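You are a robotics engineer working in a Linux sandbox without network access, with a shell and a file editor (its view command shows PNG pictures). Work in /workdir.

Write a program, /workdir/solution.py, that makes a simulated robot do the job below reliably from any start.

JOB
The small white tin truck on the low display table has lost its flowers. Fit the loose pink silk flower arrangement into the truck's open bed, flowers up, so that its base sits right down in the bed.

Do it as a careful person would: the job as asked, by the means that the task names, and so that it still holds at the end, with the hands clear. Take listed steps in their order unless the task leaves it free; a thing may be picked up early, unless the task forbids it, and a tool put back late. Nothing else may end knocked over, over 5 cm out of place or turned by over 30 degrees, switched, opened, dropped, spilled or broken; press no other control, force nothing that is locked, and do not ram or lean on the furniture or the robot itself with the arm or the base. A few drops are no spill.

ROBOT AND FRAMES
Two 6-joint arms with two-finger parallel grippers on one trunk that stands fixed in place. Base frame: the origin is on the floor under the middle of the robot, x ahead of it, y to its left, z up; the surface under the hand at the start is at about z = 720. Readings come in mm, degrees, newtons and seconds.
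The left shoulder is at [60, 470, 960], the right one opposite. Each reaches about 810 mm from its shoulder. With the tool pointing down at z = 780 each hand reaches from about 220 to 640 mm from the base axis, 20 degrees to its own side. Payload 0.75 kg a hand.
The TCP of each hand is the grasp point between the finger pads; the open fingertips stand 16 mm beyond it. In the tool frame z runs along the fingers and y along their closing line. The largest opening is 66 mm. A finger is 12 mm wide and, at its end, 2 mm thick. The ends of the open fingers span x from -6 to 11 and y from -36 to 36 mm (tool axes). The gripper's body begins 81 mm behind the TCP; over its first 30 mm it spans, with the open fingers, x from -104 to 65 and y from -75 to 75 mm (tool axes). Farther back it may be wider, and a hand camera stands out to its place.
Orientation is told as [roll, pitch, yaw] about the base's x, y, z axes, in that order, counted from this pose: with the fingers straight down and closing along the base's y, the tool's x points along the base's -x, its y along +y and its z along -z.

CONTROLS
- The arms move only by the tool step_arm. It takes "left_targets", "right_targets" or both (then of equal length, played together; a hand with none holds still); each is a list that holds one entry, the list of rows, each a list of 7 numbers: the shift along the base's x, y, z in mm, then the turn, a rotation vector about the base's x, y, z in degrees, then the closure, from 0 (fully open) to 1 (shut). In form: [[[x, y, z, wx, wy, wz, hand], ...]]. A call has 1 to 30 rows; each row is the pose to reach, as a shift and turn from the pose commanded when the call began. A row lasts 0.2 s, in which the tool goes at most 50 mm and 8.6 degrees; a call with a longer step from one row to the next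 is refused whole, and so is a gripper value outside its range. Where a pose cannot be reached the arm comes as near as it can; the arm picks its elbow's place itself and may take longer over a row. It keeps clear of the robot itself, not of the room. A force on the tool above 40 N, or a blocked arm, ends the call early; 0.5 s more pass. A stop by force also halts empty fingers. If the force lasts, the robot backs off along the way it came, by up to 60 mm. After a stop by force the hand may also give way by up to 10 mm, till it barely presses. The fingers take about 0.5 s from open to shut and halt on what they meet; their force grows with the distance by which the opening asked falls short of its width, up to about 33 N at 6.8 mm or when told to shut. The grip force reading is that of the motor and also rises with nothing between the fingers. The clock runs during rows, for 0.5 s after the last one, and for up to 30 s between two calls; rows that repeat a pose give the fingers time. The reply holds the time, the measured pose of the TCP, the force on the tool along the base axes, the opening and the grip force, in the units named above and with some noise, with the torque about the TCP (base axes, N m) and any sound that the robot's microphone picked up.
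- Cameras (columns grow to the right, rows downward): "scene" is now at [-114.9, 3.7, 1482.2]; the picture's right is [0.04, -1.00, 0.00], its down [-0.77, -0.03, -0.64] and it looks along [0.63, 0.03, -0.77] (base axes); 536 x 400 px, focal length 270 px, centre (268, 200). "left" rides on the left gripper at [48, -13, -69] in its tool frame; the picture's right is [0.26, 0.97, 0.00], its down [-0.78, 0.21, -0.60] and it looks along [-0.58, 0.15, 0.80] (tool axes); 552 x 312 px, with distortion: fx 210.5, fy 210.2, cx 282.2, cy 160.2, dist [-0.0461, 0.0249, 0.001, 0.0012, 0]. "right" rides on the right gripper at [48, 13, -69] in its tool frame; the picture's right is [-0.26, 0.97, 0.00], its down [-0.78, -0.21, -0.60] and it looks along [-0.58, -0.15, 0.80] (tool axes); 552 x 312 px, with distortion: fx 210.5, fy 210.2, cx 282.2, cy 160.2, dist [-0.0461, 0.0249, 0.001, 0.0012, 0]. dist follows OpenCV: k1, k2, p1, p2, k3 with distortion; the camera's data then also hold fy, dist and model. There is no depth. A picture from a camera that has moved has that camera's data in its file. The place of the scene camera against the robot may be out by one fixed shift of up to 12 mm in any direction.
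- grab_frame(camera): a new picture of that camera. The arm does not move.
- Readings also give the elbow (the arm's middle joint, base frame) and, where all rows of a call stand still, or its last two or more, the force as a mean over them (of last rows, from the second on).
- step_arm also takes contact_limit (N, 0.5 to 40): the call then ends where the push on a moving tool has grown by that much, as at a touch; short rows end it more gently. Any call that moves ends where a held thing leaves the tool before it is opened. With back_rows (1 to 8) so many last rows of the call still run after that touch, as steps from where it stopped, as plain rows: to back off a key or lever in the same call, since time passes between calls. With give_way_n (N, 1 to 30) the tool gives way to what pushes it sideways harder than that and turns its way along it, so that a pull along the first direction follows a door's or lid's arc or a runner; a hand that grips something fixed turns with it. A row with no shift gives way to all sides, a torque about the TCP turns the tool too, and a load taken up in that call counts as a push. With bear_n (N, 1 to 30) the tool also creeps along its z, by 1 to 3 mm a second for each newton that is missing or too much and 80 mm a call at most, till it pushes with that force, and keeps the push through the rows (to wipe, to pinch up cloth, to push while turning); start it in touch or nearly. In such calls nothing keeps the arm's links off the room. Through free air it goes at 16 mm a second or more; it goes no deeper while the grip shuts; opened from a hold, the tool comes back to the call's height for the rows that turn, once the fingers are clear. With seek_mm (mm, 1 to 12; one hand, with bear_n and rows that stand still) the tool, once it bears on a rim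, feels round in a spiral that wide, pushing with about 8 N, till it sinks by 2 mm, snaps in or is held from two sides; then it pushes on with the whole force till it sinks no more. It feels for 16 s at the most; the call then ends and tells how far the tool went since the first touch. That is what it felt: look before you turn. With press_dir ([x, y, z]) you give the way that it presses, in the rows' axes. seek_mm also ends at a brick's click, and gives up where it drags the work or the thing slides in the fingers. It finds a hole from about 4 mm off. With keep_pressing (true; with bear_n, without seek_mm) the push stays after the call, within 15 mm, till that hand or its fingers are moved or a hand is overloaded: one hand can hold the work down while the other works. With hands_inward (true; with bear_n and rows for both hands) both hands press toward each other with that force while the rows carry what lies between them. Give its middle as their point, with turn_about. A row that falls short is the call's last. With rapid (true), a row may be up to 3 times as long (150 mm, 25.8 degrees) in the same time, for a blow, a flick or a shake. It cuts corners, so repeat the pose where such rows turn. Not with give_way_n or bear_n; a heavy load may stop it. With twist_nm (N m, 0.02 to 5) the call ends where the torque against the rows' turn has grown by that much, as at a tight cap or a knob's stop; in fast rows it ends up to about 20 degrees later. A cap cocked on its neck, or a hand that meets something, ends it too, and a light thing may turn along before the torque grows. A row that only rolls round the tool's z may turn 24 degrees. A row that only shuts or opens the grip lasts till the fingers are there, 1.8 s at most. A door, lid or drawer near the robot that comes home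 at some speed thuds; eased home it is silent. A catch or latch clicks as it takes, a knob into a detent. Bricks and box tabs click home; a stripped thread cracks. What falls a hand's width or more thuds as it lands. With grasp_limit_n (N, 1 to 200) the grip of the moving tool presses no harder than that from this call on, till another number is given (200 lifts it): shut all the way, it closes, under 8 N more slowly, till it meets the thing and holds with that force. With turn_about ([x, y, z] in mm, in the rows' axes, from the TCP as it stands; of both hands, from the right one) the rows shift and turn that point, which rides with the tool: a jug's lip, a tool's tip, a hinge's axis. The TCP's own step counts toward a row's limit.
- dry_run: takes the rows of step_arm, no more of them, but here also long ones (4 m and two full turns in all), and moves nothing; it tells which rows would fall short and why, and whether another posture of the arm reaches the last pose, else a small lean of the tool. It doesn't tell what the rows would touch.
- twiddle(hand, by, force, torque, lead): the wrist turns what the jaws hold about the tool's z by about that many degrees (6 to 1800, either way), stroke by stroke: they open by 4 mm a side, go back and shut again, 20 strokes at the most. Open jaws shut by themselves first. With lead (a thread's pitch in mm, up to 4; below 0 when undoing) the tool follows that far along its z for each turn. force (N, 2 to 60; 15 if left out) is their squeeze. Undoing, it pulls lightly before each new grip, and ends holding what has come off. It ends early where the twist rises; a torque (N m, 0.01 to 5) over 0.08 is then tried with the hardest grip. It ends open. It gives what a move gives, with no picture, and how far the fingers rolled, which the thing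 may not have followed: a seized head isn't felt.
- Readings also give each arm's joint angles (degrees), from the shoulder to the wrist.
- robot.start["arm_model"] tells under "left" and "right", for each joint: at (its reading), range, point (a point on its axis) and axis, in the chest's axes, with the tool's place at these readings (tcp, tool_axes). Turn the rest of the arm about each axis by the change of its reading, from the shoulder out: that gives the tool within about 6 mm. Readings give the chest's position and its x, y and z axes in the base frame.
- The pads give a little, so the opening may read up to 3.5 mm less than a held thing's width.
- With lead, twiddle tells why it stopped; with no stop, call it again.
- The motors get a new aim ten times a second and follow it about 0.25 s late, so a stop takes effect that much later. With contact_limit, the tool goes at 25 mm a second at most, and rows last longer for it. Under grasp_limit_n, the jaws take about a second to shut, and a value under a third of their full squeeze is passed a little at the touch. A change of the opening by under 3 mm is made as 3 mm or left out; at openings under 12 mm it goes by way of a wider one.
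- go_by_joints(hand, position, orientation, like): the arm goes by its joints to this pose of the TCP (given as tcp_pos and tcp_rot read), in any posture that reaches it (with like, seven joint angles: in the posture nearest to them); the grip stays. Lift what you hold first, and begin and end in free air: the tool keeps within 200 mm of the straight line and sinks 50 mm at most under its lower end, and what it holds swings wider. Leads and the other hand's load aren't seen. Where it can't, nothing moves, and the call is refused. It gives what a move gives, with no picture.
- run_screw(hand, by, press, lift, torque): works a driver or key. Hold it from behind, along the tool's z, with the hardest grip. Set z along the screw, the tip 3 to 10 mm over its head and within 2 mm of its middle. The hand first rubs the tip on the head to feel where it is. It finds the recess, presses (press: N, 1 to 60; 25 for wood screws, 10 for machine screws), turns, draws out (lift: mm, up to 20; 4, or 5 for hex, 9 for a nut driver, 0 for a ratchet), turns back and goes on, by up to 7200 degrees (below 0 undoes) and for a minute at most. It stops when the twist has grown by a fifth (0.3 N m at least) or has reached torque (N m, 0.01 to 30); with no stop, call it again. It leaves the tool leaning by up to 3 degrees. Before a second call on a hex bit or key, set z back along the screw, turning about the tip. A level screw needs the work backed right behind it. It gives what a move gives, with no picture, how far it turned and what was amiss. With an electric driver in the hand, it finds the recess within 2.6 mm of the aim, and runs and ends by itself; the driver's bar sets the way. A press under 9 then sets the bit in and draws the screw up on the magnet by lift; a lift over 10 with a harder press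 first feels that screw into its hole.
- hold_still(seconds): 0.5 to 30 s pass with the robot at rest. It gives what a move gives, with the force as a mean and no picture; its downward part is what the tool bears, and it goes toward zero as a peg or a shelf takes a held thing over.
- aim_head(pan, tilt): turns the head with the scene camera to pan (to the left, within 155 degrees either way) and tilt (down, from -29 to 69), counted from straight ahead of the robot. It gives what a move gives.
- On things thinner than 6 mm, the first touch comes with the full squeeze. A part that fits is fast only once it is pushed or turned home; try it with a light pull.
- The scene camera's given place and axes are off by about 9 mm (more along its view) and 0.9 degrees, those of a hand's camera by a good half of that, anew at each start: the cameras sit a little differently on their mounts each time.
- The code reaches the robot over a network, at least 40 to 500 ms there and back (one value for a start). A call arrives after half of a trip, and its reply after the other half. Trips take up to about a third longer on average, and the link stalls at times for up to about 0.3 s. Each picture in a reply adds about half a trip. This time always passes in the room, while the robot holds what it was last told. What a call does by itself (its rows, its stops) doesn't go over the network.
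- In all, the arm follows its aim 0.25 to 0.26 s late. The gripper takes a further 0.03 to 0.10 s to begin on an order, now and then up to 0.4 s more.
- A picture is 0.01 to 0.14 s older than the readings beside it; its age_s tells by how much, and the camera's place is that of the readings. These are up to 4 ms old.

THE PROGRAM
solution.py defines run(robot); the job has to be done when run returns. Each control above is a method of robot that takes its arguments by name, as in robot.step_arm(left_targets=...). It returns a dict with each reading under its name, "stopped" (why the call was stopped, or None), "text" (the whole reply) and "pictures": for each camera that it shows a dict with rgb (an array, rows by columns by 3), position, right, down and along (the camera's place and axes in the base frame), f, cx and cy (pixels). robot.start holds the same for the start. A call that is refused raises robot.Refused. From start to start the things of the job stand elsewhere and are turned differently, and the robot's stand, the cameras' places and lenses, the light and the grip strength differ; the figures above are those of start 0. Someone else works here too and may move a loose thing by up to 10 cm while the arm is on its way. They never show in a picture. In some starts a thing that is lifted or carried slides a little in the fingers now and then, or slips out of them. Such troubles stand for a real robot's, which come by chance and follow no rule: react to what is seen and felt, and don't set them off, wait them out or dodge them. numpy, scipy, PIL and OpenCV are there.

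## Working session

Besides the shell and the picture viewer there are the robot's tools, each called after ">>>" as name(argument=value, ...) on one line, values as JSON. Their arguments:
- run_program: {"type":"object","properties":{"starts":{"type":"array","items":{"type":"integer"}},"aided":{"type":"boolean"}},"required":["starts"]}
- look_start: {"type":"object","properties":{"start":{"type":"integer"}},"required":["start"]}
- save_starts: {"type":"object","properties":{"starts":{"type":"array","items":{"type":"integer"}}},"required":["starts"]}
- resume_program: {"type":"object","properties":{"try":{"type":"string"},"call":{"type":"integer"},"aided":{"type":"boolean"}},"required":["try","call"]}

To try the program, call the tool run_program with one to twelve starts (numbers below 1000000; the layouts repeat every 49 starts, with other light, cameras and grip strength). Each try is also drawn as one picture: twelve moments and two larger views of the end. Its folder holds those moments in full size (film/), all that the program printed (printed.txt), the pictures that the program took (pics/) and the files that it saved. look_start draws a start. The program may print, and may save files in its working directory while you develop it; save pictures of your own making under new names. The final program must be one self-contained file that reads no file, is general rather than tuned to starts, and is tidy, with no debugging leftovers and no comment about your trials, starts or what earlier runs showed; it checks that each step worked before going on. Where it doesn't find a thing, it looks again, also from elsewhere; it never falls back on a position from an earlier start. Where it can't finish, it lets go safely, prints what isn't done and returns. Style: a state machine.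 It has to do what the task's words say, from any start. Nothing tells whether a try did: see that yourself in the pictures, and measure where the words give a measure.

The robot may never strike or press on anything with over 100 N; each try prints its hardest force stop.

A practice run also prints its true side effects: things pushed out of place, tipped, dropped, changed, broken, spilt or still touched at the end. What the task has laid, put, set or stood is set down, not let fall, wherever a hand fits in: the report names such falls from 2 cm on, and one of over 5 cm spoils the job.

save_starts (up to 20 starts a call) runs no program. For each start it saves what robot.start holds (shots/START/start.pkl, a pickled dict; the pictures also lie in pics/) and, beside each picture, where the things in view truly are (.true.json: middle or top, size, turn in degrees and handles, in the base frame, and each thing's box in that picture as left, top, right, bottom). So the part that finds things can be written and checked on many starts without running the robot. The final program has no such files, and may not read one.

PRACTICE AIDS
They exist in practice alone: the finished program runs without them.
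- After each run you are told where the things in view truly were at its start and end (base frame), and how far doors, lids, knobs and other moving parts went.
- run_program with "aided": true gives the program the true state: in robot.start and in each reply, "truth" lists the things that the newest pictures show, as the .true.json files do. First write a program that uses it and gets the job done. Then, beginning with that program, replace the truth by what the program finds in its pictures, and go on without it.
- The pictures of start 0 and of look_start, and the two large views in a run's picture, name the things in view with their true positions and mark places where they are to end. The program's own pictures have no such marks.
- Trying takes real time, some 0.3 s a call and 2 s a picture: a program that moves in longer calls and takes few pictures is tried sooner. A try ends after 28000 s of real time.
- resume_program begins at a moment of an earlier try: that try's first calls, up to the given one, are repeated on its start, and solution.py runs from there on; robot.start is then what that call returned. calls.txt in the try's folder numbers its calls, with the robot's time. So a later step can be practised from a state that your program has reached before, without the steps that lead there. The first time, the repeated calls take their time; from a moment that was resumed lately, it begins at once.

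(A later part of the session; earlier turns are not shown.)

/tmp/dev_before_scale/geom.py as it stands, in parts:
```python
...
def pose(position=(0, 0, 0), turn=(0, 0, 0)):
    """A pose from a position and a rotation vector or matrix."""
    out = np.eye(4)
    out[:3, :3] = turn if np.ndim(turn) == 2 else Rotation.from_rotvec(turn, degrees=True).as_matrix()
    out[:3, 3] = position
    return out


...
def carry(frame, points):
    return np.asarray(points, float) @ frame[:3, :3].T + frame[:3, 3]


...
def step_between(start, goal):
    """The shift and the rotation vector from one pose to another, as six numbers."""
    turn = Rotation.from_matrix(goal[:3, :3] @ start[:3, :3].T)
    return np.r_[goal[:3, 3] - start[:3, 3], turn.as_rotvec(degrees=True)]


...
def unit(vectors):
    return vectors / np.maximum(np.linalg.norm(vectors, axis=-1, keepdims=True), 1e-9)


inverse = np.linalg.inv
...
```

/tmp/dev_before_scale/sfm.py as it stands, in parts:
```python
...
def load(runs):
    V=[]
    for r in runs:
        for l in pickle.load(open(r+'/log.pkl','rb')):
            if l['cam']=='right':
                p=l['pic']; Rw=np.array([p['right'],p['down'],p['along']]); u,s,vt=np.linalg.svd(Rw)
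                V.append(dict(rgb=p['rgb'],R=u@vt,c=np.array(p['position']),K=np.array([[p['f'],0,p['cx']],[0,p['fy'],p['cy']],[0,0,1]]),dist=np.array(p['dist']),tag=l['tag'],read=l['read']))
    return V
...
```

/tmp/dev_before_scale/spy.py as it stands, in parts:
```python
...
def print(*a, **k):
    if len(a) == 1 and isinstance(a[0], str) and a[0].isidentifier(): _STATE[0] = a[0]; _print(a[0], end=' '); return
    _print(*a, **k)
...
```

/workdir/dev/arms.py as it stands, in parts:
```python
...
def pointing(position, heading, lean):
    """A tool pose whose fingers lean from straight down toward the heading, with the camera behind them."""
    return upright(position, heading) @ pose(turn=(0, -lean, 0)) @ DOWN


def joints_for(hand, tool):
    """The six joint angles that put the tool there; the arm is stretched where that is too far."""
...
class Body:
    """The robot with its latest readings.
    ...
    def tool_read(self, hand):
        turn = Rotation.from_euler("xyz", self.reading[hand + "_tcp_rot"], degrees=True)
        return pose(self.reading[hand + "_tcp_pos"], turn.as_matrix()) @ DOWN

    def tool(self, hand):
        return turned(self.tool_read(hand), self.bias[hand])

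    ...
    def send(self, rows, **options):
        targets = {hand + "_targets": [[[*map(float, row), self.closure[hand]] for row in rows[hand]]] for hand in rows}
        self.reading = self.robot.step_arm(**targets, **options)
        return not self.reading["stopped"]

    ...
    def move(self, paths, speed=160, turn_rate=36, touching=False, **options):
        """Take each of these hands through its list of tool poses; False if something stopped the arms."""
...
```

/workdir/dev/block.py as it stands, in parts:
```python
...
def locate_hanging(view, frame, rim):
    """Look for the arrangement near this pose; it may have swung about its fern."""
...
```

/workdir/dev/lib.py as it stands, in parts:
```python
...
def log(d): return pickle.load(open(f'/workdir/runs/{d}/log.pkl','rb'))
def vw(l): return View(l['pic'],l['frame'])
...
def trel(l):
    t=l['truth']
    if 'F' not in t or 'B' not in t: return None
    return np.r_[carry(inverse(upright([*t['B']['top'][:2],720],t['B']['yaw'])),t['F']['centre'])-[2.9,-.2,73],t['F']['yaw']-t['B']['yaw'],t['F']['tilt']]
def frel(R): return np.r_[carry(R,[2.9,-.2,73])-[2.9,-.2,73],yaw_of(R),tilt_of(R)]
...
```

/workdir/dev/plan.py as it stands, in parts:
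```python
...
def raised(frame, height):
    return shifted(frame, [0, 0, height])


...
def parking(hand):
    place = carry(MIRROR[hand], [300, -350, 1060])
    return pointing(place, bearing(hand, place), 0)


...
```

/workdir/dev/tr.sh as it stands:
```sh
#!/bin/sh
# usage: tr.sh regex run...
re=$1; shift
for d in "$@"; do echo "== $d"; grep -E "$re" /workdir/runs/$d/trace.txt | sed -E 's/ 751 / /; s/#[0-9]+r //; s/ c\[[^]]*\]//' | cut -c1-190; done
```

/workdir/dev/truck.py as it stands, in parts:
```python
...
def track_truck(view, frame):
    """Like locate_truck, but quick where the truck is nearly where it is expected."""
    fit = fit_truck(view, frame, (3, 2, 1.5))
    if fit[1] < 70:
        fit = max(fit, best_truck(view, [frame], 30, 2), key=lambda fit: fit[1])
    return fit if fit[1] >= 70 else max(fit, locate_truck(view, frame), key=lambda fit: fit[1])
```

>>> run_program(starts=[16,27,114], aided=true)

```text
start 16: the program ran to its end; ended at 131 s after 84 calls; force stops 0; side effects: truck was pushed out of place; posy is still touched; picture: runs/032_start16/film.png
truly, at the start (base frame, mm): small silk flower arrangement middle [315.0, -116.0, 793.0], turned 20.0 degrees; third top-shelf truck bed top [467.0, 100.0, 751.0], turned 0.0 degrees; third top-shelf truck rear wheels middle [458.0, 100.0, 747.0], turned to 0.0 degrees (shut 0.0, open 360.0); small tin truck middle [555.0, 100.0, 804.0], turned 0.0 degrees; third top-shelf truck front wheels middle [645.0, 100.0, 747.0], turned to 0.0 degrees (shut 0.0, open 360.0)
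truly, at the end (base frame, mm): small silk flower arrangement middle [477.0, 134.0, 933.0], turned -5.0 degrees; third top-shelf truck bed top [527.0, 126.0, 751.0], turned -6.0 degrees; third top-shelf truck rear wheels middle [519.0, 127.0, 747.0], turned to 185.5 degrees (shut 0.0, open 360.0); small tin truck middle [615.0, 116.0, 804.0], turned -6.0 degrees; third top-shelf truck front wheels middle [705.0, 107.0, 747.0], turned to 133.6 degrees (shut 0.0, open 360.0); jar candle middle [784.0, 380.0, 1004.0], turned -92.0 degrees; candle lid middle [784.0, 380.0, 1059.0], turned -92.0 degrees; candle lid middle [774.0, 390.0, 849.0], turned -124.0 degrees
truly, parts that move: third top-shelf truck rear wheels turns from 0 (shut) to 360 (open) degrees: 0 at the start, -1.1 to 185.5 on the way, 185.5 at the end; third top-shelf truck front wheels turns from 0 (shut) to 360 (open) degrees: 0 at the start, -137.9 to 133.6 on the way, 133.6 at the end
Not done: lost
{'survey': 1, 'sight_truck': 1, 'look': 3, 'choose': 3, 'approach': 2, 'grasp': 2, 'stage': 1, 'lift_over_bed': 1, 'align': 4, 'enter': 1}

start 27: the program ran to its end; ended at 186 s after 93 calls; force stops 0; side effects: truck was pushed out of place; posy is still touched; picture: runs/032_start27/film.png
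truly, at the start (base frame, mm): small silk flower arrangement middle [329.0, -121.0, 793.0], turned 15.0 degrees; third top-shelf truck bed top [467.0, 100.0, 751.0], turned 0.0 degrees; third top-shelf truck rear wheels middle [458.0, 100.0, 747.0], turned to 0.0 degrees (shut 0.0, open 360.0); small tin truck middle [555.0, 100.0, 804.0], turned 0.0 degrees
truly, at the end (base frame, mm): small silk flower arrangement middle [514.0, 118.0, 896.0], turned -2.0 degrees; third top-shelf truck bed top [485.0, 120.0, 792.0], turned -2.0 degrees; third top-shelf truck rear wheels middle [476.0, 120.0, 790.0], turned to 24.9 degrees (shut 0.0, open 360.0); small tin truck middle [583.0, 116.0, 824.0], turned -2.0 degrees; third top-shelf truck front wheels middle [658.0, 114.0, 747.0], turned to 25.8 degrees (shut 0.0, open 360.0); jar candle middle [784.0, 380.0, 1004.0], turned -92.0 degrees; candle lid middle [784.0, 380.0, 1059.0], turned -92.0 degrees; candle lid middle [774.0, 390.0, 849.0], turned -124.0 degrees; jar candle middle [774.0, 390.0, 794.0], turned -124.0 degrees; navy ceramic pumpkin middle [578.0, 518.0, 814.0], turned -93.0 degrees
truly, parts that move: third top-shelf truck rear wheels turns from 0 (shut) to 360 (open) degrees: 0 at the start, 0 to 25.8 on the way, 24.9 at the end; third top-shelf truck front wheels turns from 0 (shut) to 360 (open) degrees: 0 at the start, -62.3 to 27.1 on the way, 25.8 at the end
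Not done: lost
{'survey': 1, 'sight_truck': 1, 'look': 3, 'choose': 3, 'approach': 2, 'grasp': 2, 'stage': 1, 'lift_over_bed': 1, 'align': 4, 'enter': 1}

start 114: the program ran to its end; ended at 147 s after 91 calls; force stops 0; side effects: posy is still touched; picture: runs/032_start114/film.png
truly, at the start (base frame, mm): small silk flower arrangement middle [315.0, -116.0, 793.0], turned 20.0 degrees; third top-shelf truck bed top [467.0, 100.0, 751.0], turned 0.0 degrees; third top-shelf truck rear wheels middle [458.0, 100.0, 747.0], turned to 0.0 degrees (shut 0.0, open 360.0); small tin truck middle [555.0, 100.0, 804.0], turned 0.0 degrees
truly, at the end (base frame, mm): small silk flower arrangement middle [473.0, 129.0, 871.0], turned -8.0 degrees; third top-shelf truck rear wheels middle [461.0, 127.0, 747.0], turned to -0.9 degrees (shut 0.0, open 360.0); small tin truck middle [557.0, 114.0, 804.0], turned -8.0 degrees; third top-shelf truck front wheels middle [647.0, 103.0, 747.0], turned to 11.3 degrees (shut 0.0, open 360.0); navy ceramic pumpkin middle [578.0, 518.0, 814.0], turned -93.0 degrees; jar candle middle [784.0, 380.0, 1004.0], turned -92.0 degrees; candle lid middle [774.0, 390.0, 849.0], turned -124.0 degrees; candle lid middle [784.0, 380.0, 1059.0], turned -92.0 degrees; jar candle middle [774.0, 390.0, 794.0], turned -124.0 degrees
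truly, parts that move: third top-shelf truck rear wheels turns from 0 (shut) to 360 (open) degrees: 0 at the start, -12.3 to 32.4 on the way, -0.9 at the end; third top-shelf truck front wheels turns from 0 (shut) to 360 (open) degrees: 0 at the start, -0.4 to 39.5 on the way, 11.3 at the end
[np.False_, np.False_, np.False_, np.False_]
{'survey': 1, 'sight_truck': 1, 'look': 3, 'choose': 3, 'approach': 2, 'grasp': 2, 'stage': 1, 'lift_over_bed': 1, 'align': 3, 'enter': 1}
```

```bash
cd /workdir/runs; ../dev/tr.sh "^(enter|pass|lower|rel|  )" 032_* | sed -E 's/T[0-9]+ H[0-9.]+ //; s/ g8.[0-9]//; s/^ +//'
```

```text
== 032_start114
enter@75 
-2 81 -1.5 e[1 1 -0] [-2.7 -1.1 78.6 -2.6 0.3 0.6] true [-2 -1 78] B[469 100 0] 
-4 74.5 -3 e[-1 2 -1] [-1.7 -2.0 73.4 -3.1 -0.3 0.2] true [-1 -3 73] B[469 100 0] 
2 73.5 -2 e[1 1 0] [-1.5 -1.4 75.1 -1.8 -0.3 0.8] true [-0 -0 74] B[469 102 -1] 
3.5 70 -1 e[-1 -1 -2] [-1.5 -0.8 68.3 -2.1 -0.8 0.2] true [0 -0 67] B[469 104 -1] 
1 64 -0.3 e[1 0 3] [-2.2 -0.6 68.0 -0.7 -0.4 0.5] true [-1 0 66] B[470 104 -1] 
RES 1 False e[-0 1 -2] 
3 80 1.5 e[1 0 -0] [-1.2 0.3 79.2 1.0 -0.0 0.8] true [0 2 78] B[468 107 -2] 
4 74.5 3 e[-0 -0 1] [-0.2 2.4 76.0 3.3 -0.6 0.3] true [1 4 75] B[468 108 -2] 
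4 73.5 3 e[0 -1 -1] [-2.6 0.3 74.1 2.7 -0.2 0.4] true [-1 3 72] B[469 109 -3] 
-2 73.5 2 e[1 2 1] [-2.1 0.7 73.3 1.5 -0.2 0.0] true [-2 1 73] B[470 109 -3] 
-3.5 70 1 e[1 1 1] [-2.0 0.9 74.4 3.5 -2.9 0.3] true [-1 2 72] B[475 109 -3] 
-1 64 0.3 e[3 -0 9] [-1.6 0.9 75.5 0.2 -4.8 0.9] true [-1 2 74] B[484 108 -3] 
RES -1 False e[-0 2 -0] 
-3 80 -1.5 e[-1 3 -2] [-3.4 -3.3 76.4 -3.4 0.7 0.4] true [-2 -3 75] B[479 109 -3] 
-4 74.5 -3 e[0 3 -0] [-3.3 -1.5 73.4 -3.8 0.3 0.5] true [-2 -2 73] B[478 109 -3] 
2 73.5 -2 e[-1 1 -0] [-2.4 -0.4 73.2 -2.6 0.1 0.7] true [-2 -0 73] B[474 111 -3] 
3.5 70 -1 e[0 -1 1] [-3.1 -1.6 71.6 -1.9 0.1 0.7] true [-2 -1 72] B[472 113 -4] 
1 64 -0.3 e[-2 0 3] [-2.7 -0.7 68.2 -0.3 -0.6 0.4] true [-2 -0 67] B[470 115 -4] 
RES 1 False e[-2 2 -4] 
3 80 1.5 e[-1 2 -0] [-0.4 -0.1 80.1 1.5 0.0 1.2] true [1 1 80] B[467 120 -6] 
4 74.5 3 e[1 -1 5] [0.3 0.6 78.7 2.1 -0.1 0.2] true [1 2 79] B[467 120 -6] 
4 73.5 3 e[-4 2 -2] [-0.2 2.5 72.4 4.2 -0.3 0.9] true [1 3 71] B[464 126 -7] 
-2 73.5 2 e[-1 4 0] [0.6 1.4 74.3 2.4 -0.6 0.5] true [2 3 73] B[466 126 -7] 
-3.5 70 1 e[-0 2 1] [1.4 2.8 72.7 1.7 -4.3 0.5] true [2 2 73] B[475 125 -7] 
-1 64 0.3 e[2 4 9] [0.5 0.7 74.4 -0.4 -2.3 0.3] true [2 2 74] B[475 125 -7] 
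RES -1 False e[-2 3 -0] 
-3 80 -1.5 e[-1 5 -0] [-1.3 -0.8 78.7 -2.6 0.4 0.3] true [-1 0 78] B[470 126 -8] 
== 032_start16
enter@66 
-2 81 -1.5 e[-2 2 -2] [-2.7 -1.0 78.2 -2.1 0.4 0.3] true [-2 -1 77] B[467 100 0] 
-4 74.5 -3 e[-1 3 -2] [-1.5 -1.4 72.3 -2.6 0.1 0.0] true [-1 -1 71] B[468 100 0] 
2 73.5 -2 e[-2 0 -1] [-1.5 -0.1 71.9 -2.9 0.1 0.5] true [0 -0 71] B[467 101 0] 
3.5 70 -1 e[-2 -1 1] [-1.9 -0.4 71.9 -1.3 -0.1 0.2] true [-1 1 70] B[468 102 -1] 
1 64 -0.3 e[-2 -0 4] [-1.5 0.2 67.8 -0.7 -0.6 0.3] true [-0 0 66] B[468 102 -1] 
0 52 0 e[2 0 0] [-3.9 -2.1 55.4 0.5 -0.4 0.4] true [-1 1 52] B[472 102 -1] 
RES 1 True e[-2 2 -5] 
3 80 1.5 e[-2 1 -5] [-1.7 -0.7 68.2 1.0 0.3 0.4] true [2 1 70] B[464 107 -2] 
4 74.5 3 e[-4 0 -4] [-2.3 -1.6 70.3 2.4 1.8 0.6] true [-0 0 71] B[463 111 -3] 
-2 73.5 2 e[-4 2 -6] [-1.4 -0.6 69.3 2.0 0.8 0.3] true [-1 -0 68] B[464 113 -4] 
-3.5 70 1 e[-2 3 -1] [-1.6 -0.6 69.5 1.5 0.1 0.3] true [-1 1 68] B[466 113 -4] 
-1 64 0.3 e[-3 2 1] [-1.6 -1.0 67.7 1.4 -0.5 0.3] true [-0 2 64] B[466 114 -4] 
0 52 0 e[-2 -1 5] [1.0 1.5 55.8 -1.0 -4.1 -0.1] true [0 -0 56] B[474 114 -4] 
RES -1 True e[-4 4 -5] 
-3 80 -1.5 e[-5 4 -5] [0.6 0.2 55.1 -0.9 -3.7 -0.3] true [10 -1 72] B[457 118 -5] 
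-4 74.5 -3 e[-3 5 -4] [-1.2 -0.2 56.6 0.0 -2.1 0.3] true [17 2 86] B[450 121 -5] 
2 73.5 -2 e[-3 3 -7] [-0.6 0.3 55.1 -0.7 -0.8 -0.0] true [19 6 95] B[446 126 -7] 
3.5 70 -1 e[-3 1 -0] [-0.4 1.3 55.5 -0.8 -1.9 -0.1] true [28 6 108] B[438 131 -8] 
1 64 -0.3 e[-3 2 -4] [-0.9 0.7 56.7 -0.3 -2.4 0.1] true [33 6 113] B[437 133 -8] 
0 52 0 e[-3 0 -2] [-0.6 1.6 55.2 -0.9 0.7 -0.2] true [28 5 106] B[443 133 -9] 
RES 1 True e[-3 0 -7] 
3 80 1.5 e[-3 0 -6] [-0.3 1.0 58.3 -0.2 -2.4 -0.6] true [41 2 124] B[429 138 -7] 
4 74.5 3 e[-1 0 -2] T-1 true [-54 3 140] y1 t23 B[527 126 -6] 
== 032_start27
enter@88 
-2 81 -1.5 e[1 -0 -0] [-1.2 -2.5 80.8 -1.3 0.1 0.7] true [1 -2 79] B[468 100 0] 
-4 74.5 -3 e[-1 1 -1] [-2.4 -1.4 71.8 -3.3 0.4 0.3] true [-0 -1 71] B[468 100 0] 
2 73.5 -2 e[-0 -1 4] [-0.4 -0.8 79.5 -2.0 -0.5 0.3] true [2 1 79] B[468 100 0] 
3.5 70 -1 e[2 -2 5] [1.2 1.8 75.5 -0.9 -1.5 0.2] true [2 2 74] B[471 101 0] 
1 64 -0.3 e[3 -1 9] [1.1 1.3 74.0 0.4 -2.4 0.1] true [2 2 74] B[474 101 0] 
RES 1 False e[-1 1 0] 
3 80 1.5 e[-1 -1 -0] [-0.9 1.5 80.2 1.3 0.0 0.3] true [0 3 79] B[469 101 0] 
4 74.5 3 e[-2 -0 1] [-2.0 1.6 75.9 3.1 -0.2 0.3] true [-1 3 74] B[468 103 -1] 
4 73.5 3 e[1 -2 -1] [-2.4 1.7 74.5 3.3 -1.9 0.4] true [-1 3 72] B[474 103 -1] 
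-2 73.5 2 e[2 2 1] [-1.8 2.3 73.9 2.0 -1.1 0.4] true [-1 3 73] B[475 103 -1] 
-3.5 70 1 e[3 3 4] [-2.5 -1.1 74.3 1.4 -0.8 0.0] true [-1 -0 73] B[477 103 -1] 
-1 64 0.3 e[1 2 -2] [-3.0 -0.7 62.9 -0.1 -0.6 0.3] true [-2 0 61] B[477 104 -1] 
0 52 0 e[1 -0 7] [-1.7 0.5 59.3 -0.3 -1.5 0.1] true [-1 -0 58] B[479 104 -1] 
RES -1 True e[-0 3 -3] 
-3 80 -1.5 e[-2 3 -6] [-2.6 -0.3 58.4 -0.6 -0.3 0.4] true [4 -0 69] B[465 106 -2] 
-4 74.5 -3 e[-0 2 -4] [-2.6 -1.1 60.1 -0.3 -1.4 0.2] true [11 1 80] B[464 108 -2] 
2 73.5 -2 e[-0 1 -2] [-2.1 -0.6 59.2 -0.5 -1.7 0.2] true [16 2 90] B[465 113 -3] 
3.5 70 -1 e[-2 -0 -2] [-1.7 -0.3 59.7 -0.1 -2.2 0.1] true [22 5 99] B[464 117 -4] 
1 64 -0.3 e[-1 -1 -2] [-1.5 -0.5 59.8 -0.2 -2.0 -0.1] true [24 5 102] B[468 118 -5] 
0 52 0 e[-1 -1 -0] [-2.7 -0.7 59.9 0.3 1.5 -0.0] true [20 4 94] B[474 120 -5] 
RES 1 True e[-1 -2 -8] 
3 80 1.5 e[-1 -2 -3] [-0.6 1.0 60.2 -0.4 -1.6 -0.3] true [30 2 110] B[464 122 -4] 
4 74.5 3 e[-1 -2 -4] [0.1 1.4 60.9 0.4 -2.3 -0.1] true [37 -0 120] B[461 121 -3] 
-2 73.5 2 e[1 -0 -5] [-0.2 1.1 61.9 1.2 -2.7 -0.0] true [43 -2 128] B[461 117 -1] 
-3.5 70 1 e[2 0 -5] [-0.7 0.8 62.8 1.4 -1.6 -0.1] true [44 -2 131] B[464 115 -1] 
-1 64 0.3 e[-6 3 -11] [-0.5 1.7 64.1 1.8 1.9 -0.2] true [39 0 122] B[466 117 -1] 
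0 52 0 e[-6 4 -10] T15 true [26 -1 103] y0 t16 B[485 120 792 -2] 
```

```bash
cd /workdir/runs; sed -n 50,54p 032_start114/calls.txt | cut -c1-400; cd /workdir; python3 - <<'E'
import sys,glob; sys.path.insert(0,'dev')
from lib import *
np.set_printoptions(precision=2,suppress=True,linewidth=200)
rows=[]
for d in sorted(glob.glob('runs/0[23][0-9]_*/moves.pkl')):
    M=pickle.load(open(d,'rb'))
    for m in M:
        if m['hand']!='left' or m['state']!='align' or not m['ok']: continue
        q0,qg,q1=(joints_for('left',x) for x in (m['start'],m['goals'][-1],m['end']))
        rows.append((d.split('/')[1],q0,qg-q0,m['lead0'],q1-qg,step_between(m['goals'][-1],m['end'])))
for r in rows[:45]: print(r[0][2:].replace('start',''),'dq',r[2][:3],'lead',r[3][:3],'err',r[4][:3],r[5][:3].round(1))
E
```

```text
50 89.4 s step_arm
51 89.7 s grab_frame
52 92.1 s step_arm
53 93.8 s step_arm
54 94.0 s grab_frame
6_16 dq [-4.16 -0.98  9.3 ] lead [-0.05 -1.15  0.55] err [-0.21 -0.46  0.67] [-1.   2.1  0.2]
6_16 dq [ 0.13  0.4  -0.7 ] lead [-0.01 -0.69 -0.12] err [-0.16 -0.35  0.54] [-1.3  0.7  0. ]
6_27 dq [-4.11 -0.53  8.69] lead [-0.   -1.15  0.55] err [-0.37 -0.03 -0.07] [ 0.3  1.9 -0. ]
6_27 dq [0.56 0.16 0.03] lead [ 0.15 -0.97  0.55] err [-0.06 -0.38  0.35] [0.2 0.9 1.6]
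6_3 dq [-4.51 -2.28 11.67] lead [-0.22 -1.15  0.55] err [-0.03 -0.68  1.21] [-2.6  1.9 -0.4]
6_3 dq [ 0.29  0.37 -0.65] lead [-0.19 -0.47 -0.55] err [ 0.22 -0.46  0.77] [-2.7 -1.1  0.3]
6_3 dq [-0.48  0.41 -0.55] lead [ 0.    1.15 -0.55] err [ 0.04 -0.42  0.4 ] [-0.7 -0.1  2. ]
6_3 dq [-0.01  0.34 -1.01] lead [-0.02 -1.15 -0.36] err [ 0.01 -0.47  0.57] [-0.7  1.1  1.3]
6_9 dq [-3.31 -2.61 12.64] lead [-0.22 -1.15  0.55] err [ 0.02 -0.18  0.13] [-1.2 -0.3  0.8]
6_9 dq [-0.19  0.22 -0.31] lead [-0.22 -0.97  0.42] err [-0.09 -0.3   0.19] [-0.5  0.6  1.7]
6_9 dq [ 0.05 -0.82  2.63] lead [ 0.   -0.72 -0.47] err [ 0.11 -0.49  0.31] [-2.   0.2  2.6]
6_9 dq [ 0.09  1.18 -1.57] lead [-0.15 -0.41 -0.55] err [ 0.18 -1.1   0.44] [-2.1  0.3  8.2]
6_9 dq [-0.23  1.02 -0.46] lead [ 0.04  1.15 -0.55] err [ 0.09 -0.06  0.22] [-0.8 -0.1 -0.6]
7_16 dq [-4.38  0.45  7.81] lead [-0.09 -1.15  0.55] err [-0.22 -0.05  0.39] [-1.6  2.4 -2.7]
7_16 dq [ 0.25 -0.15 -0.23] lead [-0.    1.15  0.16] err [-0.16  0.16  0.44] [-0.6  1.6 -4. ]
7_16 dq [ 0.18 -0.14 -0.63] lead [0.22 0.02 0.11] err [-0.04  0.13 -0.01] [ 0.7 -0.1 -0.8]
7_27 dq [-2.87 -1.59 10.3 ] lead [ 0.02 -1.15  0.55] err [-0.24 -0.33  0.34] [-0.1  1.4  0.9]
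7_9 dq [-3.12 -7.   19.96] lead [-0.22 -1.15  0.55] err [-0.06 -0.22  0.02] [-0.5  0.6  1.6]
8_16 dq [-1.61  3.37  1.96] lead [-0.04 -1.15  0.55] err [-0.24 -0.12  0.48] [-1.2  2.8 -2.2]
8_16 dq [ 0.16  0.09 -0.46] lead [0.02 1.15 0.07] err [0.02 0.12 0.08] [ 0.8  0.3 -1.2]
8_27 dq [-0.55  2.11  4.93] lead [-0.09 -1.15  0.55] err [-0.23 -0.44  0.55] [-0.8  2.8  0.4]
8_27 dq [ 0.19  0.66 -0.81] lead [ 0.01  1.15 -0.  ] err [-0.09  0.05  0.47] [-1.4  1.1 -3.4]
8_9 dq [-1.14  1.88  4.29] lead [-0.22 -1.15  0.55] err [-0.04 -0.48  0.73] [-1.8  1.8  0.2]
8_9 dq [-0.04  0.41 -0.27] lead [-0.18  1.15 -0.18] err [-0.02 -0.18  0.42] [ 0.2  1.9 -0.4]
8_9 dq [ 0.15  0.37 -0.98] lead [-0.2   1.15 -0.55] err [0.13 0.16 0.05] [-1.6 -0.7 -2.2]
8_9 dq [-0.47 -0.44  0.79] lead [ 0.09  0.99 -0.55] err [-0.02  0.43  0.1 ] [-1.   0.3 -5.3]
8_9 dq [ 0.51  0.2  -1.4 ] lead [-0.2  -1.15  0.45] err [ 0.18 -0.37  0.62] [-2.1 -0.5  0.3]
9_16 dq [-1.67  3.33  1.83] lead [ 0.04 -1.15  0.55] err [-0.2  -0.25  0.79] [-0.5  2.7 -2.2]
9_16 dq [-0.02  0.16 -0.41] lead [-0.02  1.15 -0.24] err [-0.09  0.14  0.27] [-0.1  1.1 -2.8]
9_27 dq [-2.02  3.81  2.96] lead [ 0.02 -0.85  0.55] err [-0.32 -0.48  0.66] [0.7 2.  0.8]
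0_16 dq [-1.36  3.43  1.8 ] lead [ 0.06 -1.15  0.55] err [-0.26 -0.32  0.95] [-0.8  3.1 -2.5]
0_16 dq [ 0.13  0.13 -0.4 ] lead [ 0.04  1.15 -0.4 ] err [-0.1   0.14  0.36] [ 0.   0.9 -3.1]
0_27 dq [-1.3   3.79  1.54] lead [ 0.1  -1.15  0.55] err [-0.31 -0.49  0.82] [-1.5  3.5 -0.7]
0_27 dq [ 0.37  0.43 -0.65] lead [ 0.09  1.15 -0.27] err [-0.24 -0.06  0.66] [ 0.9  1.5 -2.7]
1_16 dq [-1.67  2.7   3.55] lead [ 0.04 -1.15  0.55] err [-0.28  0.09  0.27] [-0.3  2.7 -2.9]
1_16 dq [ 0.22  0.11 -0.48] lead [0.06 1.06 0.28] err [-0.08  0.09  0.05] [ 1.3  0.5 -0.8]
1_27 dq [-1.58  2.92  3.13] lead [-0.01 -1.15  0.55] err [-0.44 -0.4   0.57] [-0.2  2.9 -0.1]
1_27 dq [ 0.32  0.39 -0.5 ] lead [ 0.22  1.15 -0.02] err [-0.19 -0.09  0.37] [ 0.4  2.8 -1.4]
1_27 dq [ 0.16  0.11 -0.46] lead [ 0.22  1.15 -0.55] err [ 0.03  0.07 -0.  ] [-0.5  0.5 -0.8]
1_65 dq [-1.38  3.36  2.22] lead [-0.13 -1.15  0.55] err [-0.26 -0.07  0.48] [-1.2  1.5 -2.5]
1_65 dq [ 0.08 -0.2   0.27] lead [0.04 1.15 0.07] err [-0.1   0.22  0.54] [-0.7  2.5 -5.1]
1_65 dq [ 0.58  0.25 -1.44] lead [ 0.22 -0.65  0.01] err [-0.07 -0.09  0.37] [ 0.   1.8 -1.1]
1_65 dq [-0.37 -0.01 -0.04] lead [ 0.22  1.15 -0.55] err [-0.09  0.09 -0.1 ] [ 2.1 -0.3  0.3]
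2_114 dq [-1.47  3.15  1.98] lead [-0.05 -1.15  0.55] err [-0.35 -0.24  0.92] [-0.9  2.4 -3.1]
2_114 dq [ 0.27 -0.03 -0.66] lead [ 0.13  1.15 -0.37] err [-0.16  0.27  0.37] [ 0.8  1.6 -4.2]
```

```bash
cd /workdir/dev; cat > e19.py <<'E'

import pickle
def run(robot):
    b = Body(robot); h = 'left'; rng = np.random.default_rng(1); rec = []
    cmd = [b.tool_read(h)]; send = b.send
    def note(kind, path=None):
        r = b.reading; rec.append(dict(kind=kind, t=r['time_s'], cmd=cmd[0].copy(), tool=b.tool_read(h), q=r['left_joint angles'], f=r['left_ft_force'], path=path))
    def spy(rows, **k):
        ok = send(rows, **k)
        if h in rows:
            path = [pose(cmd[0][:3, 3] + r[:3], pose(turn=r[3:])[:3, :3] @ cmd[0][:3, :3]) for r in np.array(rows[h])]
            cmd[0] = path[-1]; note('move', path)
        return ok
    b.send = spy; note('start')
    b.move({'right': [parking('right')]})
    for G in (pointing([440, 100, 935], -19, 15), pointing([470, 50, 935], -19, 22), pointing([380, 50, 935], -19, 10)):
        G = raised(G, 15); b.move({h: [raised(G, 20), G]})
        for k in range(22):
            T = b.tool(h)
            H = pose(T[:3, 3] * .7 + G[:3, 3] * .3 + rng.normal(size=3) * [3, 4, 5], pose(turn=rng.normal(size=3) * [1.5, .5, .3])[:3, :3] @ G[:3, :3])
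            b.move({h: [H]}, speed=12, turn_rate=15); rec[-1]['goal'] = H
            for dt in (0.5, 2):
                b.reading = robot.hold_still(seconds=dt); note('hold')
    pickle.dump(rec, open('rec.pkl', 'wb'))
    print(list(robot.grab_frame(camera='left').keys()))
E
cat geom.py flow.py edge.py block.py truck.py fing.py arms.py plan.py job.py e19.py > ../solution.py
```

```text
(no output)
```

>>> run_program(starts=[16,27,9], aided=true)

```text
start 16: the program ran to its end; ended at 342 s after 203 calls; force stops 0; side effects: none; picture: runs/033_start16/film.png
truly, at the start (base frame, mm): small silk flower arrangement middle [315.0, -116.0, 793.0], turned 20.0 degrees; third top-shelf truck bed top [467.0, 100.0, 751.0], turned 0.0 degrees; third top-shelf truck rear wheels middle [458.0, 100.0, 747.0], turned to 0.0 degrees (shut 0.0, open 360.0); small tin truck middle [555.0, 100.0, 804.0], turned 0.0 degrees; third top-shelf truck front wheels middle [645.0, 100.0, 747.0], turned to 0.0 degrees (shut 0.0, open 360.0)
truly, at the end (base frame, mm): small silk flower arrangement middle [315.0, -116.0, 793.0], turned 20.0 degrees; third top-shelf truck bed top [467.0, 100.0, 751.0], turned 0.0 degrees; small tin truck middle [555.0, 100.0, 804.0], turned 0.0 degrees; third top-shelf truck front wheels middle [645.0, 100.0, 747.0], turned to 0.0 degrees (shut 0.0, open 360.0)
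truly, parts that move: third top-shelf truck rear wheels turns from 0 (shut) to 360 (open) degrees: 0 at the start, 0 to 0 on the way, 0 at the end; third top-shelf truck front wheels turns from 0 (shut) to 360 (open) degrees: 0 at the start, 0 to 0 on the way, 0 at the end
['stopped', 'text', 'taken', 'truth', 'pictures']

start 27: the program ran to its end; ended at 430 s after 203 calls; force stops 0; side effects: none; picture: runs/033_start27/film.png
truly, at the start (base frame, mm): small silk flower arrangement middle [329.0, -121.0, 793.0], turned 15.0 degrees; third top-shelf truck bed top [467.0, 100.0, 751.0], turned 0.0 degrees; third top-shelf truck rear wheels middle [458.0, 100.0, 747.0], turned to 0.0 degrees (shut 0.0, open 360.0); small tin truck middle [555.0, 100.0, 804.0], turned 0.0 degrees
truly, at the end (base frame, mm): small silk flower arrangement middle [329.0, -121.0, 793.0], turned 15.0 degrees; third top-shelf truck bed top [467.0, 100.0, 751.0], turned 0.0 degrees; small tin truck middle [555.0, 100.0, 804.0], turned 0.0 degrees; third top-shelf truck front wheels middle [645.0, 100.0, 747.0], turned to 0.0 degrees (shut 0.0, open 360.0)
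truly, parts that move: third top-shelf truck rear wheels turns from 0 (shut) to 360 (open) degrees: 0 at the start, 0 to 0 on the way, 0 at the end; third top-shelf truck front wheels turns from 0 (shut) to 360 (open) degrees: 0 at the start, 0 to 0 on the way, 0 at the end
['stopped', 'text', 'taken', 'truth', 'pictures']

start 9: the program ran to its end; ended at 386 s after 203 calls; force stops 0; side effects: none; picture: runs/033_start9/film.png
truly, at the start (base frame, mm): small silk flower arrangement middle [459.0, -149.0, 793.0], turned 21.0 degrees; third top-shelf truck bed top [517.0, 50.0, 751.0], turned 0.0 degrees; third top-shelf truck rear wheels middle [508.0, 50.0, 747.0], turned to 0.0 degrees (shut 0.0, open 360.0); small tin truck middle [605.0, 50.0, 804.0], turned 0.0 degrees; third top-shelf truck front wheels middle [695.0, 50.0, 747.0], turned to 0.0 degrees (shut 0.0, open 360.0); navy ceramic pumpkin middle [628.0, 468.0, 814.0], turned -93.0 degrees
truly, at the end (base frame, mm): small silk flower arrangement middle [459.0, -149.0, 793.0], turned 21.0 degrees; third top-shelf truck bed top [517.0, 50.0, 751.0], turned 0.0 degrees; small tin truck middle [605.0, 50.0, 804.0], turned 0.0 degrees; third top-shelf truck front wheels middle [695.0, 50.0, 747.0], turned to 0.0 degrees (shut 0.0, open 360.0)
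truly, parts that move: third top-shelf truck rear wheels turns from 0 (shut) to 360 (open) degrees: 0 at the start, 0 to 0 on the way, 0 at the end; third top-shelf truck front wheels turns from 0 (shut) to 360 (open) degrees: 0 at the start, 0 to 0 on the way, 0 at the end
['stopped', 'text', 'taken', 'truth', 'pictures']
```

```bash
cd /workdir; python3 - <<'E'
import sys,glob; sys.path.insert(0,'dev')
from lib import *
np.set_printoptions(precision=2,suppress=True,linewidth=200)
R=pickle.load(open('runs/033_start16/rec.pkl','rb'))
p=None
for r in R[1:42]:
    qc,qm=joints_for('left',r['cmd']),joints_for('left',r['tool'])
    print(r['kind'],'%.1f'%r['t'],'dcmd',(qc-p) if p is not None and r['kind']=='move' else '','lead',qc-qm)
    p=qc
E
```

```text
move 6.9 dcmd  lead [ 0.04  0.54  0.19 -0.78 -0.24  0.69]
move 8.3 dcmd [-1.05 -3.45  2.66  1.54 -2.79 -0.89] lead [ 0.11 -1.56 -0.01 -0.84 -0.14  0.75]
hold 9.3 dcmd  lead [ 0.1  -1.44 -0.14 -0.78 -0.04  0.71]
hold 11.9 dcmd  lead [ 0.12 -1.46 -0.05 -0.76 -0.12  0.64]
move 13.3 dcmd [ 1.13  0.07 -1.57 -2.49  2.26  1.26] lead [ 0.43 -1.27 -1.25 -0.9   1.02  0.71]
hold 14.3 dcmd  lead [ 0.4  -1.2  -1.27 -0.84  1.06  0.66]
hold 16.9 dcmd  lead [ 0.36 -1.19 -0.63 -0.74  0.22  0.65]
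move 18.0 dcmd [ 0.51  2.56 -0.4  -0.28  0.52  0.2 ] lead [ 0.4   0.82 -1.03 -0.61  0.74  0.74]
hold 19.2 dcmd  lead [ 0.35  0.62 -0.91 -0.61  0.6   0.68]
hold 21.7 dcmd  lead [ 0.33  0.55 -0.78 -0.61  0.53  0.67]
move 22.9 dcmd [-0.62 -2.74  1.35  1.62 -1.19  0.14] lead [ 0.05 -1.5  -0.22 -0.38  0.18  0.84]
hold 24.0 dcmd  lead [ 0.05 -1.49 -0.22 -0.35  0.15  0.74]
hold 26.5 dcmd  lead [ 0.06 -1.36 -0.38 -0.4   0.32  0.77]
move 28.3 dcmd [ 1.69  0.41 -0.71 -0.84 -0.46  1.3 ] lead [ 0.53 -0.94 -0.79 -1.03  0.14  1.03]
hold 29.4 dcmd  lead [ 0.51 -0.91 -0.78 -0.97  0.18  0.99]
hold 31.9 dcmd  lead [ 0.5  -0.87 -0.66 -1.02  0.16  1.02]
move 33.7 dcmd [ 0.42  5.75 -6.94 -2.36  6.69 -0.02] lead [ 0.34  0.94 -1.52 -0.53  0.95  0.52]
hold 34.8 dcmd  lead [ 0.32  0.91 -1.44 -0.54  0.89  0.52]
hold 37.3 dcmd  lead [ 0.32  0.85 -1.28 -0.54  0.79  0.53]
move 38.7 dcmd [-0.5  -4.03  3.79  1.47 -4.71 -0.32] lead [-0.07 -1.65 -0.08 -0.42  0.03  0.31]
hold 39.8 dcmd  lead [-0.04 -1.59 -0.17 -0.49  0.11  0.27]
hold 42.3 dcmd  lead [-0.04 -1.47 -0.32 -0.43  0.23  0.24]
move 43.3 dcmd [-0.26  2.58 -1.81  0.76  1.28 -0.6 ] lead [ 0.01  0.87 -1.31 -0.21  0.74  0.23]
hold 44.4 dcmd  lead [ 0.15  0.79 -1.22 -0.61  0.72  0.44]
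hold 46.9 dcmd  lead [ 0.17  0.74 -1.12 -0.59  0.66  0.36]
move 48.5 dcmd [-1.19 -3.67  2.96  1.35 -2.   -1.39] lead [-0.18 -1.51 -0.24 -0.04  0.11 -0.16]
hold 49.6 dcmd  lead [-0.18 -1.49 -0.26 -0.04  0.1  -0.15]
hold 52.1 dcmd  lead [-0.14 -1.42 -0.33 -0.05  0.11 -0.12]
move 53.5 dcmd [ 0.9   2.97 -2.89 -1.51  2.03  0.8 ] lead [ 0.44  0.74 -1.13 -1.    0.54  0.68]
hold 54.5 dcmd  lead [ 0.44  0.7  -1.04 -1.    0.5   0.68]
hold 57.1 dcmd  lead [ 0.41  0.69 -1.   -0.94  0.55  0.63]
move 58.5 dcmd [-1.11 -3.18  3.76  1.51 -3.26 -0.82] lead [-0.15 -1.52 -0.23 -0.11  0.18  0.11]
hold 59.5 dcmd  lead [-0.11 -1.47 -0.31 -0.21  0.26  0.19]
hold 62.1 dcmd  lead [-0.08 -1.42 -0.35 -0.22  0.24  0.22]
move 63.7 dcmd [-0.09  3.1  -1.06 -0.89  1.67  0.06] lead [ 0.11  0.89 -1.14 -1.01  0.78  0.62]
hold 64.7 dcmd  lead [ 0.1   0.93 -1.19 -0.95  0.88  0.59]
hold 67.3 dcmd  lead [ 0.14  0.89 -1.16 -0.96  0.88  0.63]
move 68.7 dcmd [ 0.91 -2.98  1.53 -1.73  0.81  0.64] lead [ 0.44 -1.44 -0.21 -0.97  0.29  0.85]
hold 69.7 dcmd  lead [ 0.4  -1.43 -0.17 -0.87  0.19  0.78]
hold 72.3 dcmd  lead [ 0.4  -1.33 -0.29 -0.91  0.33  0.8 ]
move 73.7 dcmd [ 0.15 -0.84  0.73  0.44 -1.59  0.58] lead [ 0.42 -1.59 -0.18 -0.66 -0.09  1.11]
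```

```bash
cd /workdir; python3 - <<'E'
import sys,glob; sys.path.insert(0,'dev')
from lib import *
np.set_printoptions(precision=2,suppress=True,linewidth=200)
for s in (16,27,9):
    R=pickle.load(open(f'runs/033_start{s}/rec.pkl','rb'))
    E=np.array([step_between(r['goal'],r['tool']) for r in R if 'goal' in r]); print(s,'err mean',E.mean(0),'sd',E.std(0),'max',abs(E).max(0))
    D=np.array([step_between(R[i]['tool'],R[i+2]['tool']) for i,r in enumerate(R) if 'goal' in r]); print('   creep sd',D.std(0),'max',abs(D).max(0))
    idx=[i for i,r in enumerate(R) if 'goal' in r]
    for g in range(3):
        I=idx[22*g:22*g+22]
        Ld=np.array([joints_for('left',R[i]['cmd'])-joints_for('left',R[i]['tool']) for i in I])
        dq=np.array([joints_for('left',R[i]['tool'])-joints_for('left',R[i-1]['tool']) for i in I])
        up=np.array([np.median(Ld[dq[:,j]>.15,j]) for j in range(6)]); dn=np.array([np.median(Ld[dq[:,j]<-.15,j]) for j in range(6)])
        print('   play',(up-dn)/2,'mid',(up+dn)/2,'sd',np.array([Ld[dq[:,j]>.15,j].std() for j in range(6)]))
E
```

```text
16 err mean [-0.24  0.77 -0.97  0.12  0.08  0.01] sd [0.96 0.92 1.7  0.32 0.25 0.23] max [2.8  2.7  6.53 0.66 0.7  0.63]
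   creep sd [0.36 0.46 0.72 0.1  0.08 0.06] max [1.   1.1  3.8  0.26 0.28 0.12]
   play [0.22 1.16 0.48 0.26 0.31 0.29] mid [ 0.21 -0.35 -0.66 -0.64  0.42  0.54] sd [0.06 0.07 0.07 0.23 0.24 0.24]
   play [0.17 1.23 0.56 0.13 0.28 0.23] mid [ 0.16 -0.43 -1.01 -0.6   0.67  0.6 ] sd [0.04 0.12 0.21 0.22 0.26 0.19]
   play [0.19 1.23 0.58 0.15 0.44 0.2 ] mid [ 0.11 -0.31 -0.79 -0.38  0.41  0.34] sd [0.05 0.11 0.29 0.07 0.22 0.15]
27 err mean [-0.57  0.57 -1.43  0.11  0.11  0.03] sd [0.97 1.13 2.26 0.3  0.21 0.22] max [2.48 3.17 8.13 0.8  0.68 0.65]
   creep sd [0.44 0.58 0.72 0.09 0.07 0.07] max [1.   1.4  2.6  0.32 0.31 0.2 ]
   play [0.17 1.27 0.48 0.13 0.33 0.18] mid [ 0.22 -0.5  -0.45 -0.72  0.24  0.52] sd [0.07 0.1  0.28 0.13 0.15 0.15]
   play [0.18 1.31 0.56 0.18 0.29 0.26] mid [ 0.2  -0.64 -0.69 -0.64  0.59  0.49] sd [0.05 0.15 0.33 0.11 0.31 0.16]
   play [0.13 1.27 0.47 0.09 0.31 0.16] mid [ 0.12 -0.39 -0.64 -0.42  0.38  0.2 ] sd [0.04 0.13 0.14 0.11 0.22 0.15]
9 err mean [-0.43  0.6  -1.24  0.12  0.09 -0.04] sd [0.95 1.1  2.03 0.29 0.24 0.21] max [3.36 3.56 6.73 0.76 0.68 0.42]
   creep sd [0.37 0.48 0.6  0.08 0.08 0.06] max [1.   0.9  2.5  0.28 0.32 0.2 ]
   play [0.19 1.16 0.46 0.18 0.29 0.24] mid [ 0.15 -0.46 -0.33 -0.47  0.31  0.51] sd [0.06 0.15 0.16 0.13 0.33 0.16]
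   play [0.14 1.24 0.41 0.23 0.21 0.13] mid [ 0.15 -0.56 -0.51 -0.44  0.5   0.39] sd [0.07 0.12 0.33 0.18 0.3  0.2 ]
   play [0.12 1.2  0.44 0.13 0.25 0.19] mid [ 0.16 -0.45 -0.4  -0.28  0.42  0.34] sd [0.05 0.1  0.33 0.12 0.2  0.18]
```

```bash
cd /workdir; python3 - <<'E'
import sys,glob; sys.path.insert(0,'dev')
from lib import *
np.set_printoptions(precision=2,suppress=True,linewidth=200)
R=pickle.load(open(f'runs/033_start27/rec.pkl','rb'))
J=lambda T:joints_for('left',T)
idx=[i for i,r in enumerate(R) if 'goal' in r]
for i in idx[22:46]:
    r=R[i];p=R[i-1]; c=[1,2,4]
    print('want',(J(r['goal'])-J(p['tool']))[c],'lead0',(J(p['cmd'])-J(p['tool']))[c],'lead1',(J(r['cmd'])-J(r['tool']))[c],'err',(J(r['tool'])-J(r['goal']))[c],'z %.1f'%step_between(r['goal'],r['tool'])[2],len(r['path']))
E
```

```text
want [-1.34  2.51 -2.37] lead0 [ 0.36  0.44 -0.15] lead1 [-2.11  0.18 -0.16] err [ 0.45  0.33 -0.31] z -6.1 2
want [ 2.93 -4.86  4.57] lead0 [-1.88 -0.13  0.07] lead1 [ 0.67 -1.25  0.8 ] err [-0.44  0.73 -0.63] z 0.5 4
want [-0.21 -0.04 -0.57] lead0 [ 0.59 -1.1   0.79] lead1 [-1.32 -1.01  0.32] err [ 0.25 -0.08 -0.15] z -1.8 3
want [-0.46  1.51 -2.42] lead0 [-1.21 -0.88  0.36] lead1 [-1.8  -0.7   0.62] err [ 0.14  0.91 -0.41] z -6.6 3
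want [-0.18  1.25 -0.24] lead0 [-1.61 -0.84  0.64] lead1 [-1.76 -0.57  0.67] err [ 0.03  0.82 -0.5 ] z -4.9 5
want [-0.13 -2.16  3.14] lead0 [-1.63 -0.68  0.71] lead1 [-1.58 -1.4   1.27] err [ 0.08  0.21 -0.37] z -2.0 6
want [-0.82  0.95 -0.96] lead0 [-1.41 -1.24  1.22] lead1 [-1.99 -0.14  0.35] err [0.54 0.06 0.26] z -6.2 3
want [-2.49  4.21 -3.78] lead0 [-1.75 -0.45  0.49] lead1 [-2.    0.13 -0.16] err [ 0.25 -0.56  0.7 ] z 0.3 4
want [ 3.91 -7.12  7.57] lead0 [-1.81 -0.2   0.05] lead1 [ 0.67 -1.17  0.86] err [-0.36  0.21 -0.43] z 2.5 4
want [-1.98  4.63 -5.4 ] lead0 [ 0.52 -0.85  0.77] lead1 [-2.11  0.07  0.15] err [0.29 0.23 0.04] z -4.3 3
want [ 1.05 -2.86 -0.42] lead0 [-1.95 -0.09  0.27] lead1 [ 0.45 -0.93  0.3 ] err [-0.18  0.19 -0.16] z 0.9 7
want [ 3.31 -8.58  9.18] lead0 [ 0.39 -0.86  0.36] lead1 [ 0.56 -1.16  0.69] err [-0.09  0.17  0.15] z -0.2 7
want [-1.18  3.36 -2.54] lead0 [ 0.43 -0.93  0.58] lead1 [-2.05  0.08 -0.11] err [0.15 0.16 0.21] z -2.6 5
want [-1.99  3.54 -4.88] lead0 [-1.96  0.08 -0.2 ] lead1 [-1.8  -0.63  0.36] err [-0.14  0.83 -0.54] z -3.2 3
want [ 0.2  -0.61  1.16] lead0 [-1.69 -0.71  0.38] lead1 [ 0.   -1.33  0.88] err [-0.21  0.56 -0.52] z -0.9 2
want [-0.64  1.42 -1.42] lead0 [ 0.03 -1.25  0.92] lead1 [-1.81 -0.55  0.32] err [-0.1   0.39  0.02] z -1.3 2
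want [ 0.63 -2.24  2.6 ] lead0 [-1.59 -0.85  0.48] lead1 [ 0.97 -2.    1.51] err [-0.49  0.64 -0.52] z 1.5 4
want [ 0.91 -0.55  0.5 ] lead0 [ 0.89 -1.87  1.55] lead1 [ 0.87 -1.64  1.16] err [ 0.03 -0.23  0.39] z 0.8 5
want [-1.52  2.03 -2.87] lead0 [ 0.75 -1.39  1.05] lead1 [-1.84 -0.17 -0.08] err [ 0.26 -0.29  0.87] z -1.9 3
want [-0.5   1.01  0.45] lead0 [-1.74 -0.28 -0.06] lead1 [-1.92  0.06  0.38] err [ 0.16 -0.33  0.18] z 0.3 3
want [ 0.07 -0.93 -0.31] lead0 [-1.83  0.03  0.25] lead1 [-1.   -0.74 -0.04] err [-0.21 -0.39 -0.13] z 4.9 4
want [ 1.86 -2.33  2.38] lead0 [-0.99 -0.48 -0.04] lead1 [ 0.85 -1.4   0.9 ] err [-0.44  0.73 -0.57] z 0.5 4
want [ 0.69 -1.4   0.29] lead0 [-0.59  0.1  -0.08] lead1 [ 0.83 -1.24  0.78] err [-0.1   0.26 -0.28] z -0.4 4
want [ 2.42 -1.86  3.3 ] lead0 [ 0.68 -0.8   0.55] lead1 [ 0.66 -0.91  0.54] err [0.06 0.07 0.05] z -0.8 7
```

```bash
cd /workdir; cat > dev/tobs.py <<'E'
import sys,glob; sys.path.insert(0,'dev')
from lib import *
import multiprocessing as mp
def one(d):
    out=[]
    for i,l in enumerate(pickle.load(open(d,'rb'))):
        j=l['job']
        if l['cam']!='right' or l['tag'] not in ('align','enter','pass_arches','lower','tip_in','wedge') or trel(l) is None or l['read']['left_finger_gap']<4 or l['read']['left_finger_gap']>12: continue
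        if l['truth']['B']['top'][2]>752: continue
        v=vw(l); T,s=track_truck(v,j['truck_for']['right'])
        if s<42: continue
        exp=inverse(j['truck_for']['left'])@j['tools']['left']@inverse(j['grip'])
        F,h=locate_hanging(v,T@exp,carry(T,[0,0,87])[2]); R=inverse(T)@F
        out.append((d,i,s,h,R,trel(l),exp,carry(inverse(T),v.eye)))
    return out
if __name__=='__main__':
    ds=sorted(sum([glob.glob(f'runs/{a}_*/log.pkl') for a in sys.argv[1:]],[]))
    with mp.Pool(2) as p: res=sum(p.map(one,ds),[])
    pickle.dump(res,open('/tmp/obs.pkl','wb'))
    np.set_printoptions(precision=2,suppress=True)
    E=np.array([frel(r[4])-r[5] for r in res]); H=np.array([r[3] for r in res])
    print(len(E),'mean',E.mean(0),'sd',E.std(0),'H pct',np.percentile(H,[1,10,50,90]))
    ray=np.array([unit(r[4][:3,3]+[0,0,73]-r[7]) for r in res]); al=((E[:,:3]-E[:,:3].mean(0))*ray).sum(1)
    print('along sd %.2f'%al.std(),np.percentile(abs(al),[50,90,97,100]),'across sd',(E[:,:3]-al[:,None]*ray).std(0))
E
export OMP_NUM_THREADS=1; time python3 dev/tobs.py 026 028 029 031
```

```text
179 mean [-0.99 -0.7   1.3   0.26 -0.09] sd [0.72 0.89 0.83 0.37 0.43] H pct [ 7.    8.85 10.36 12.51]
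along sd 1.18 [0.73 1.76 2.48 6.54] across sd [0.44 0.33 0.54]
real	2m35.634s
user	4m58.878s
sys	0m1.970s
```

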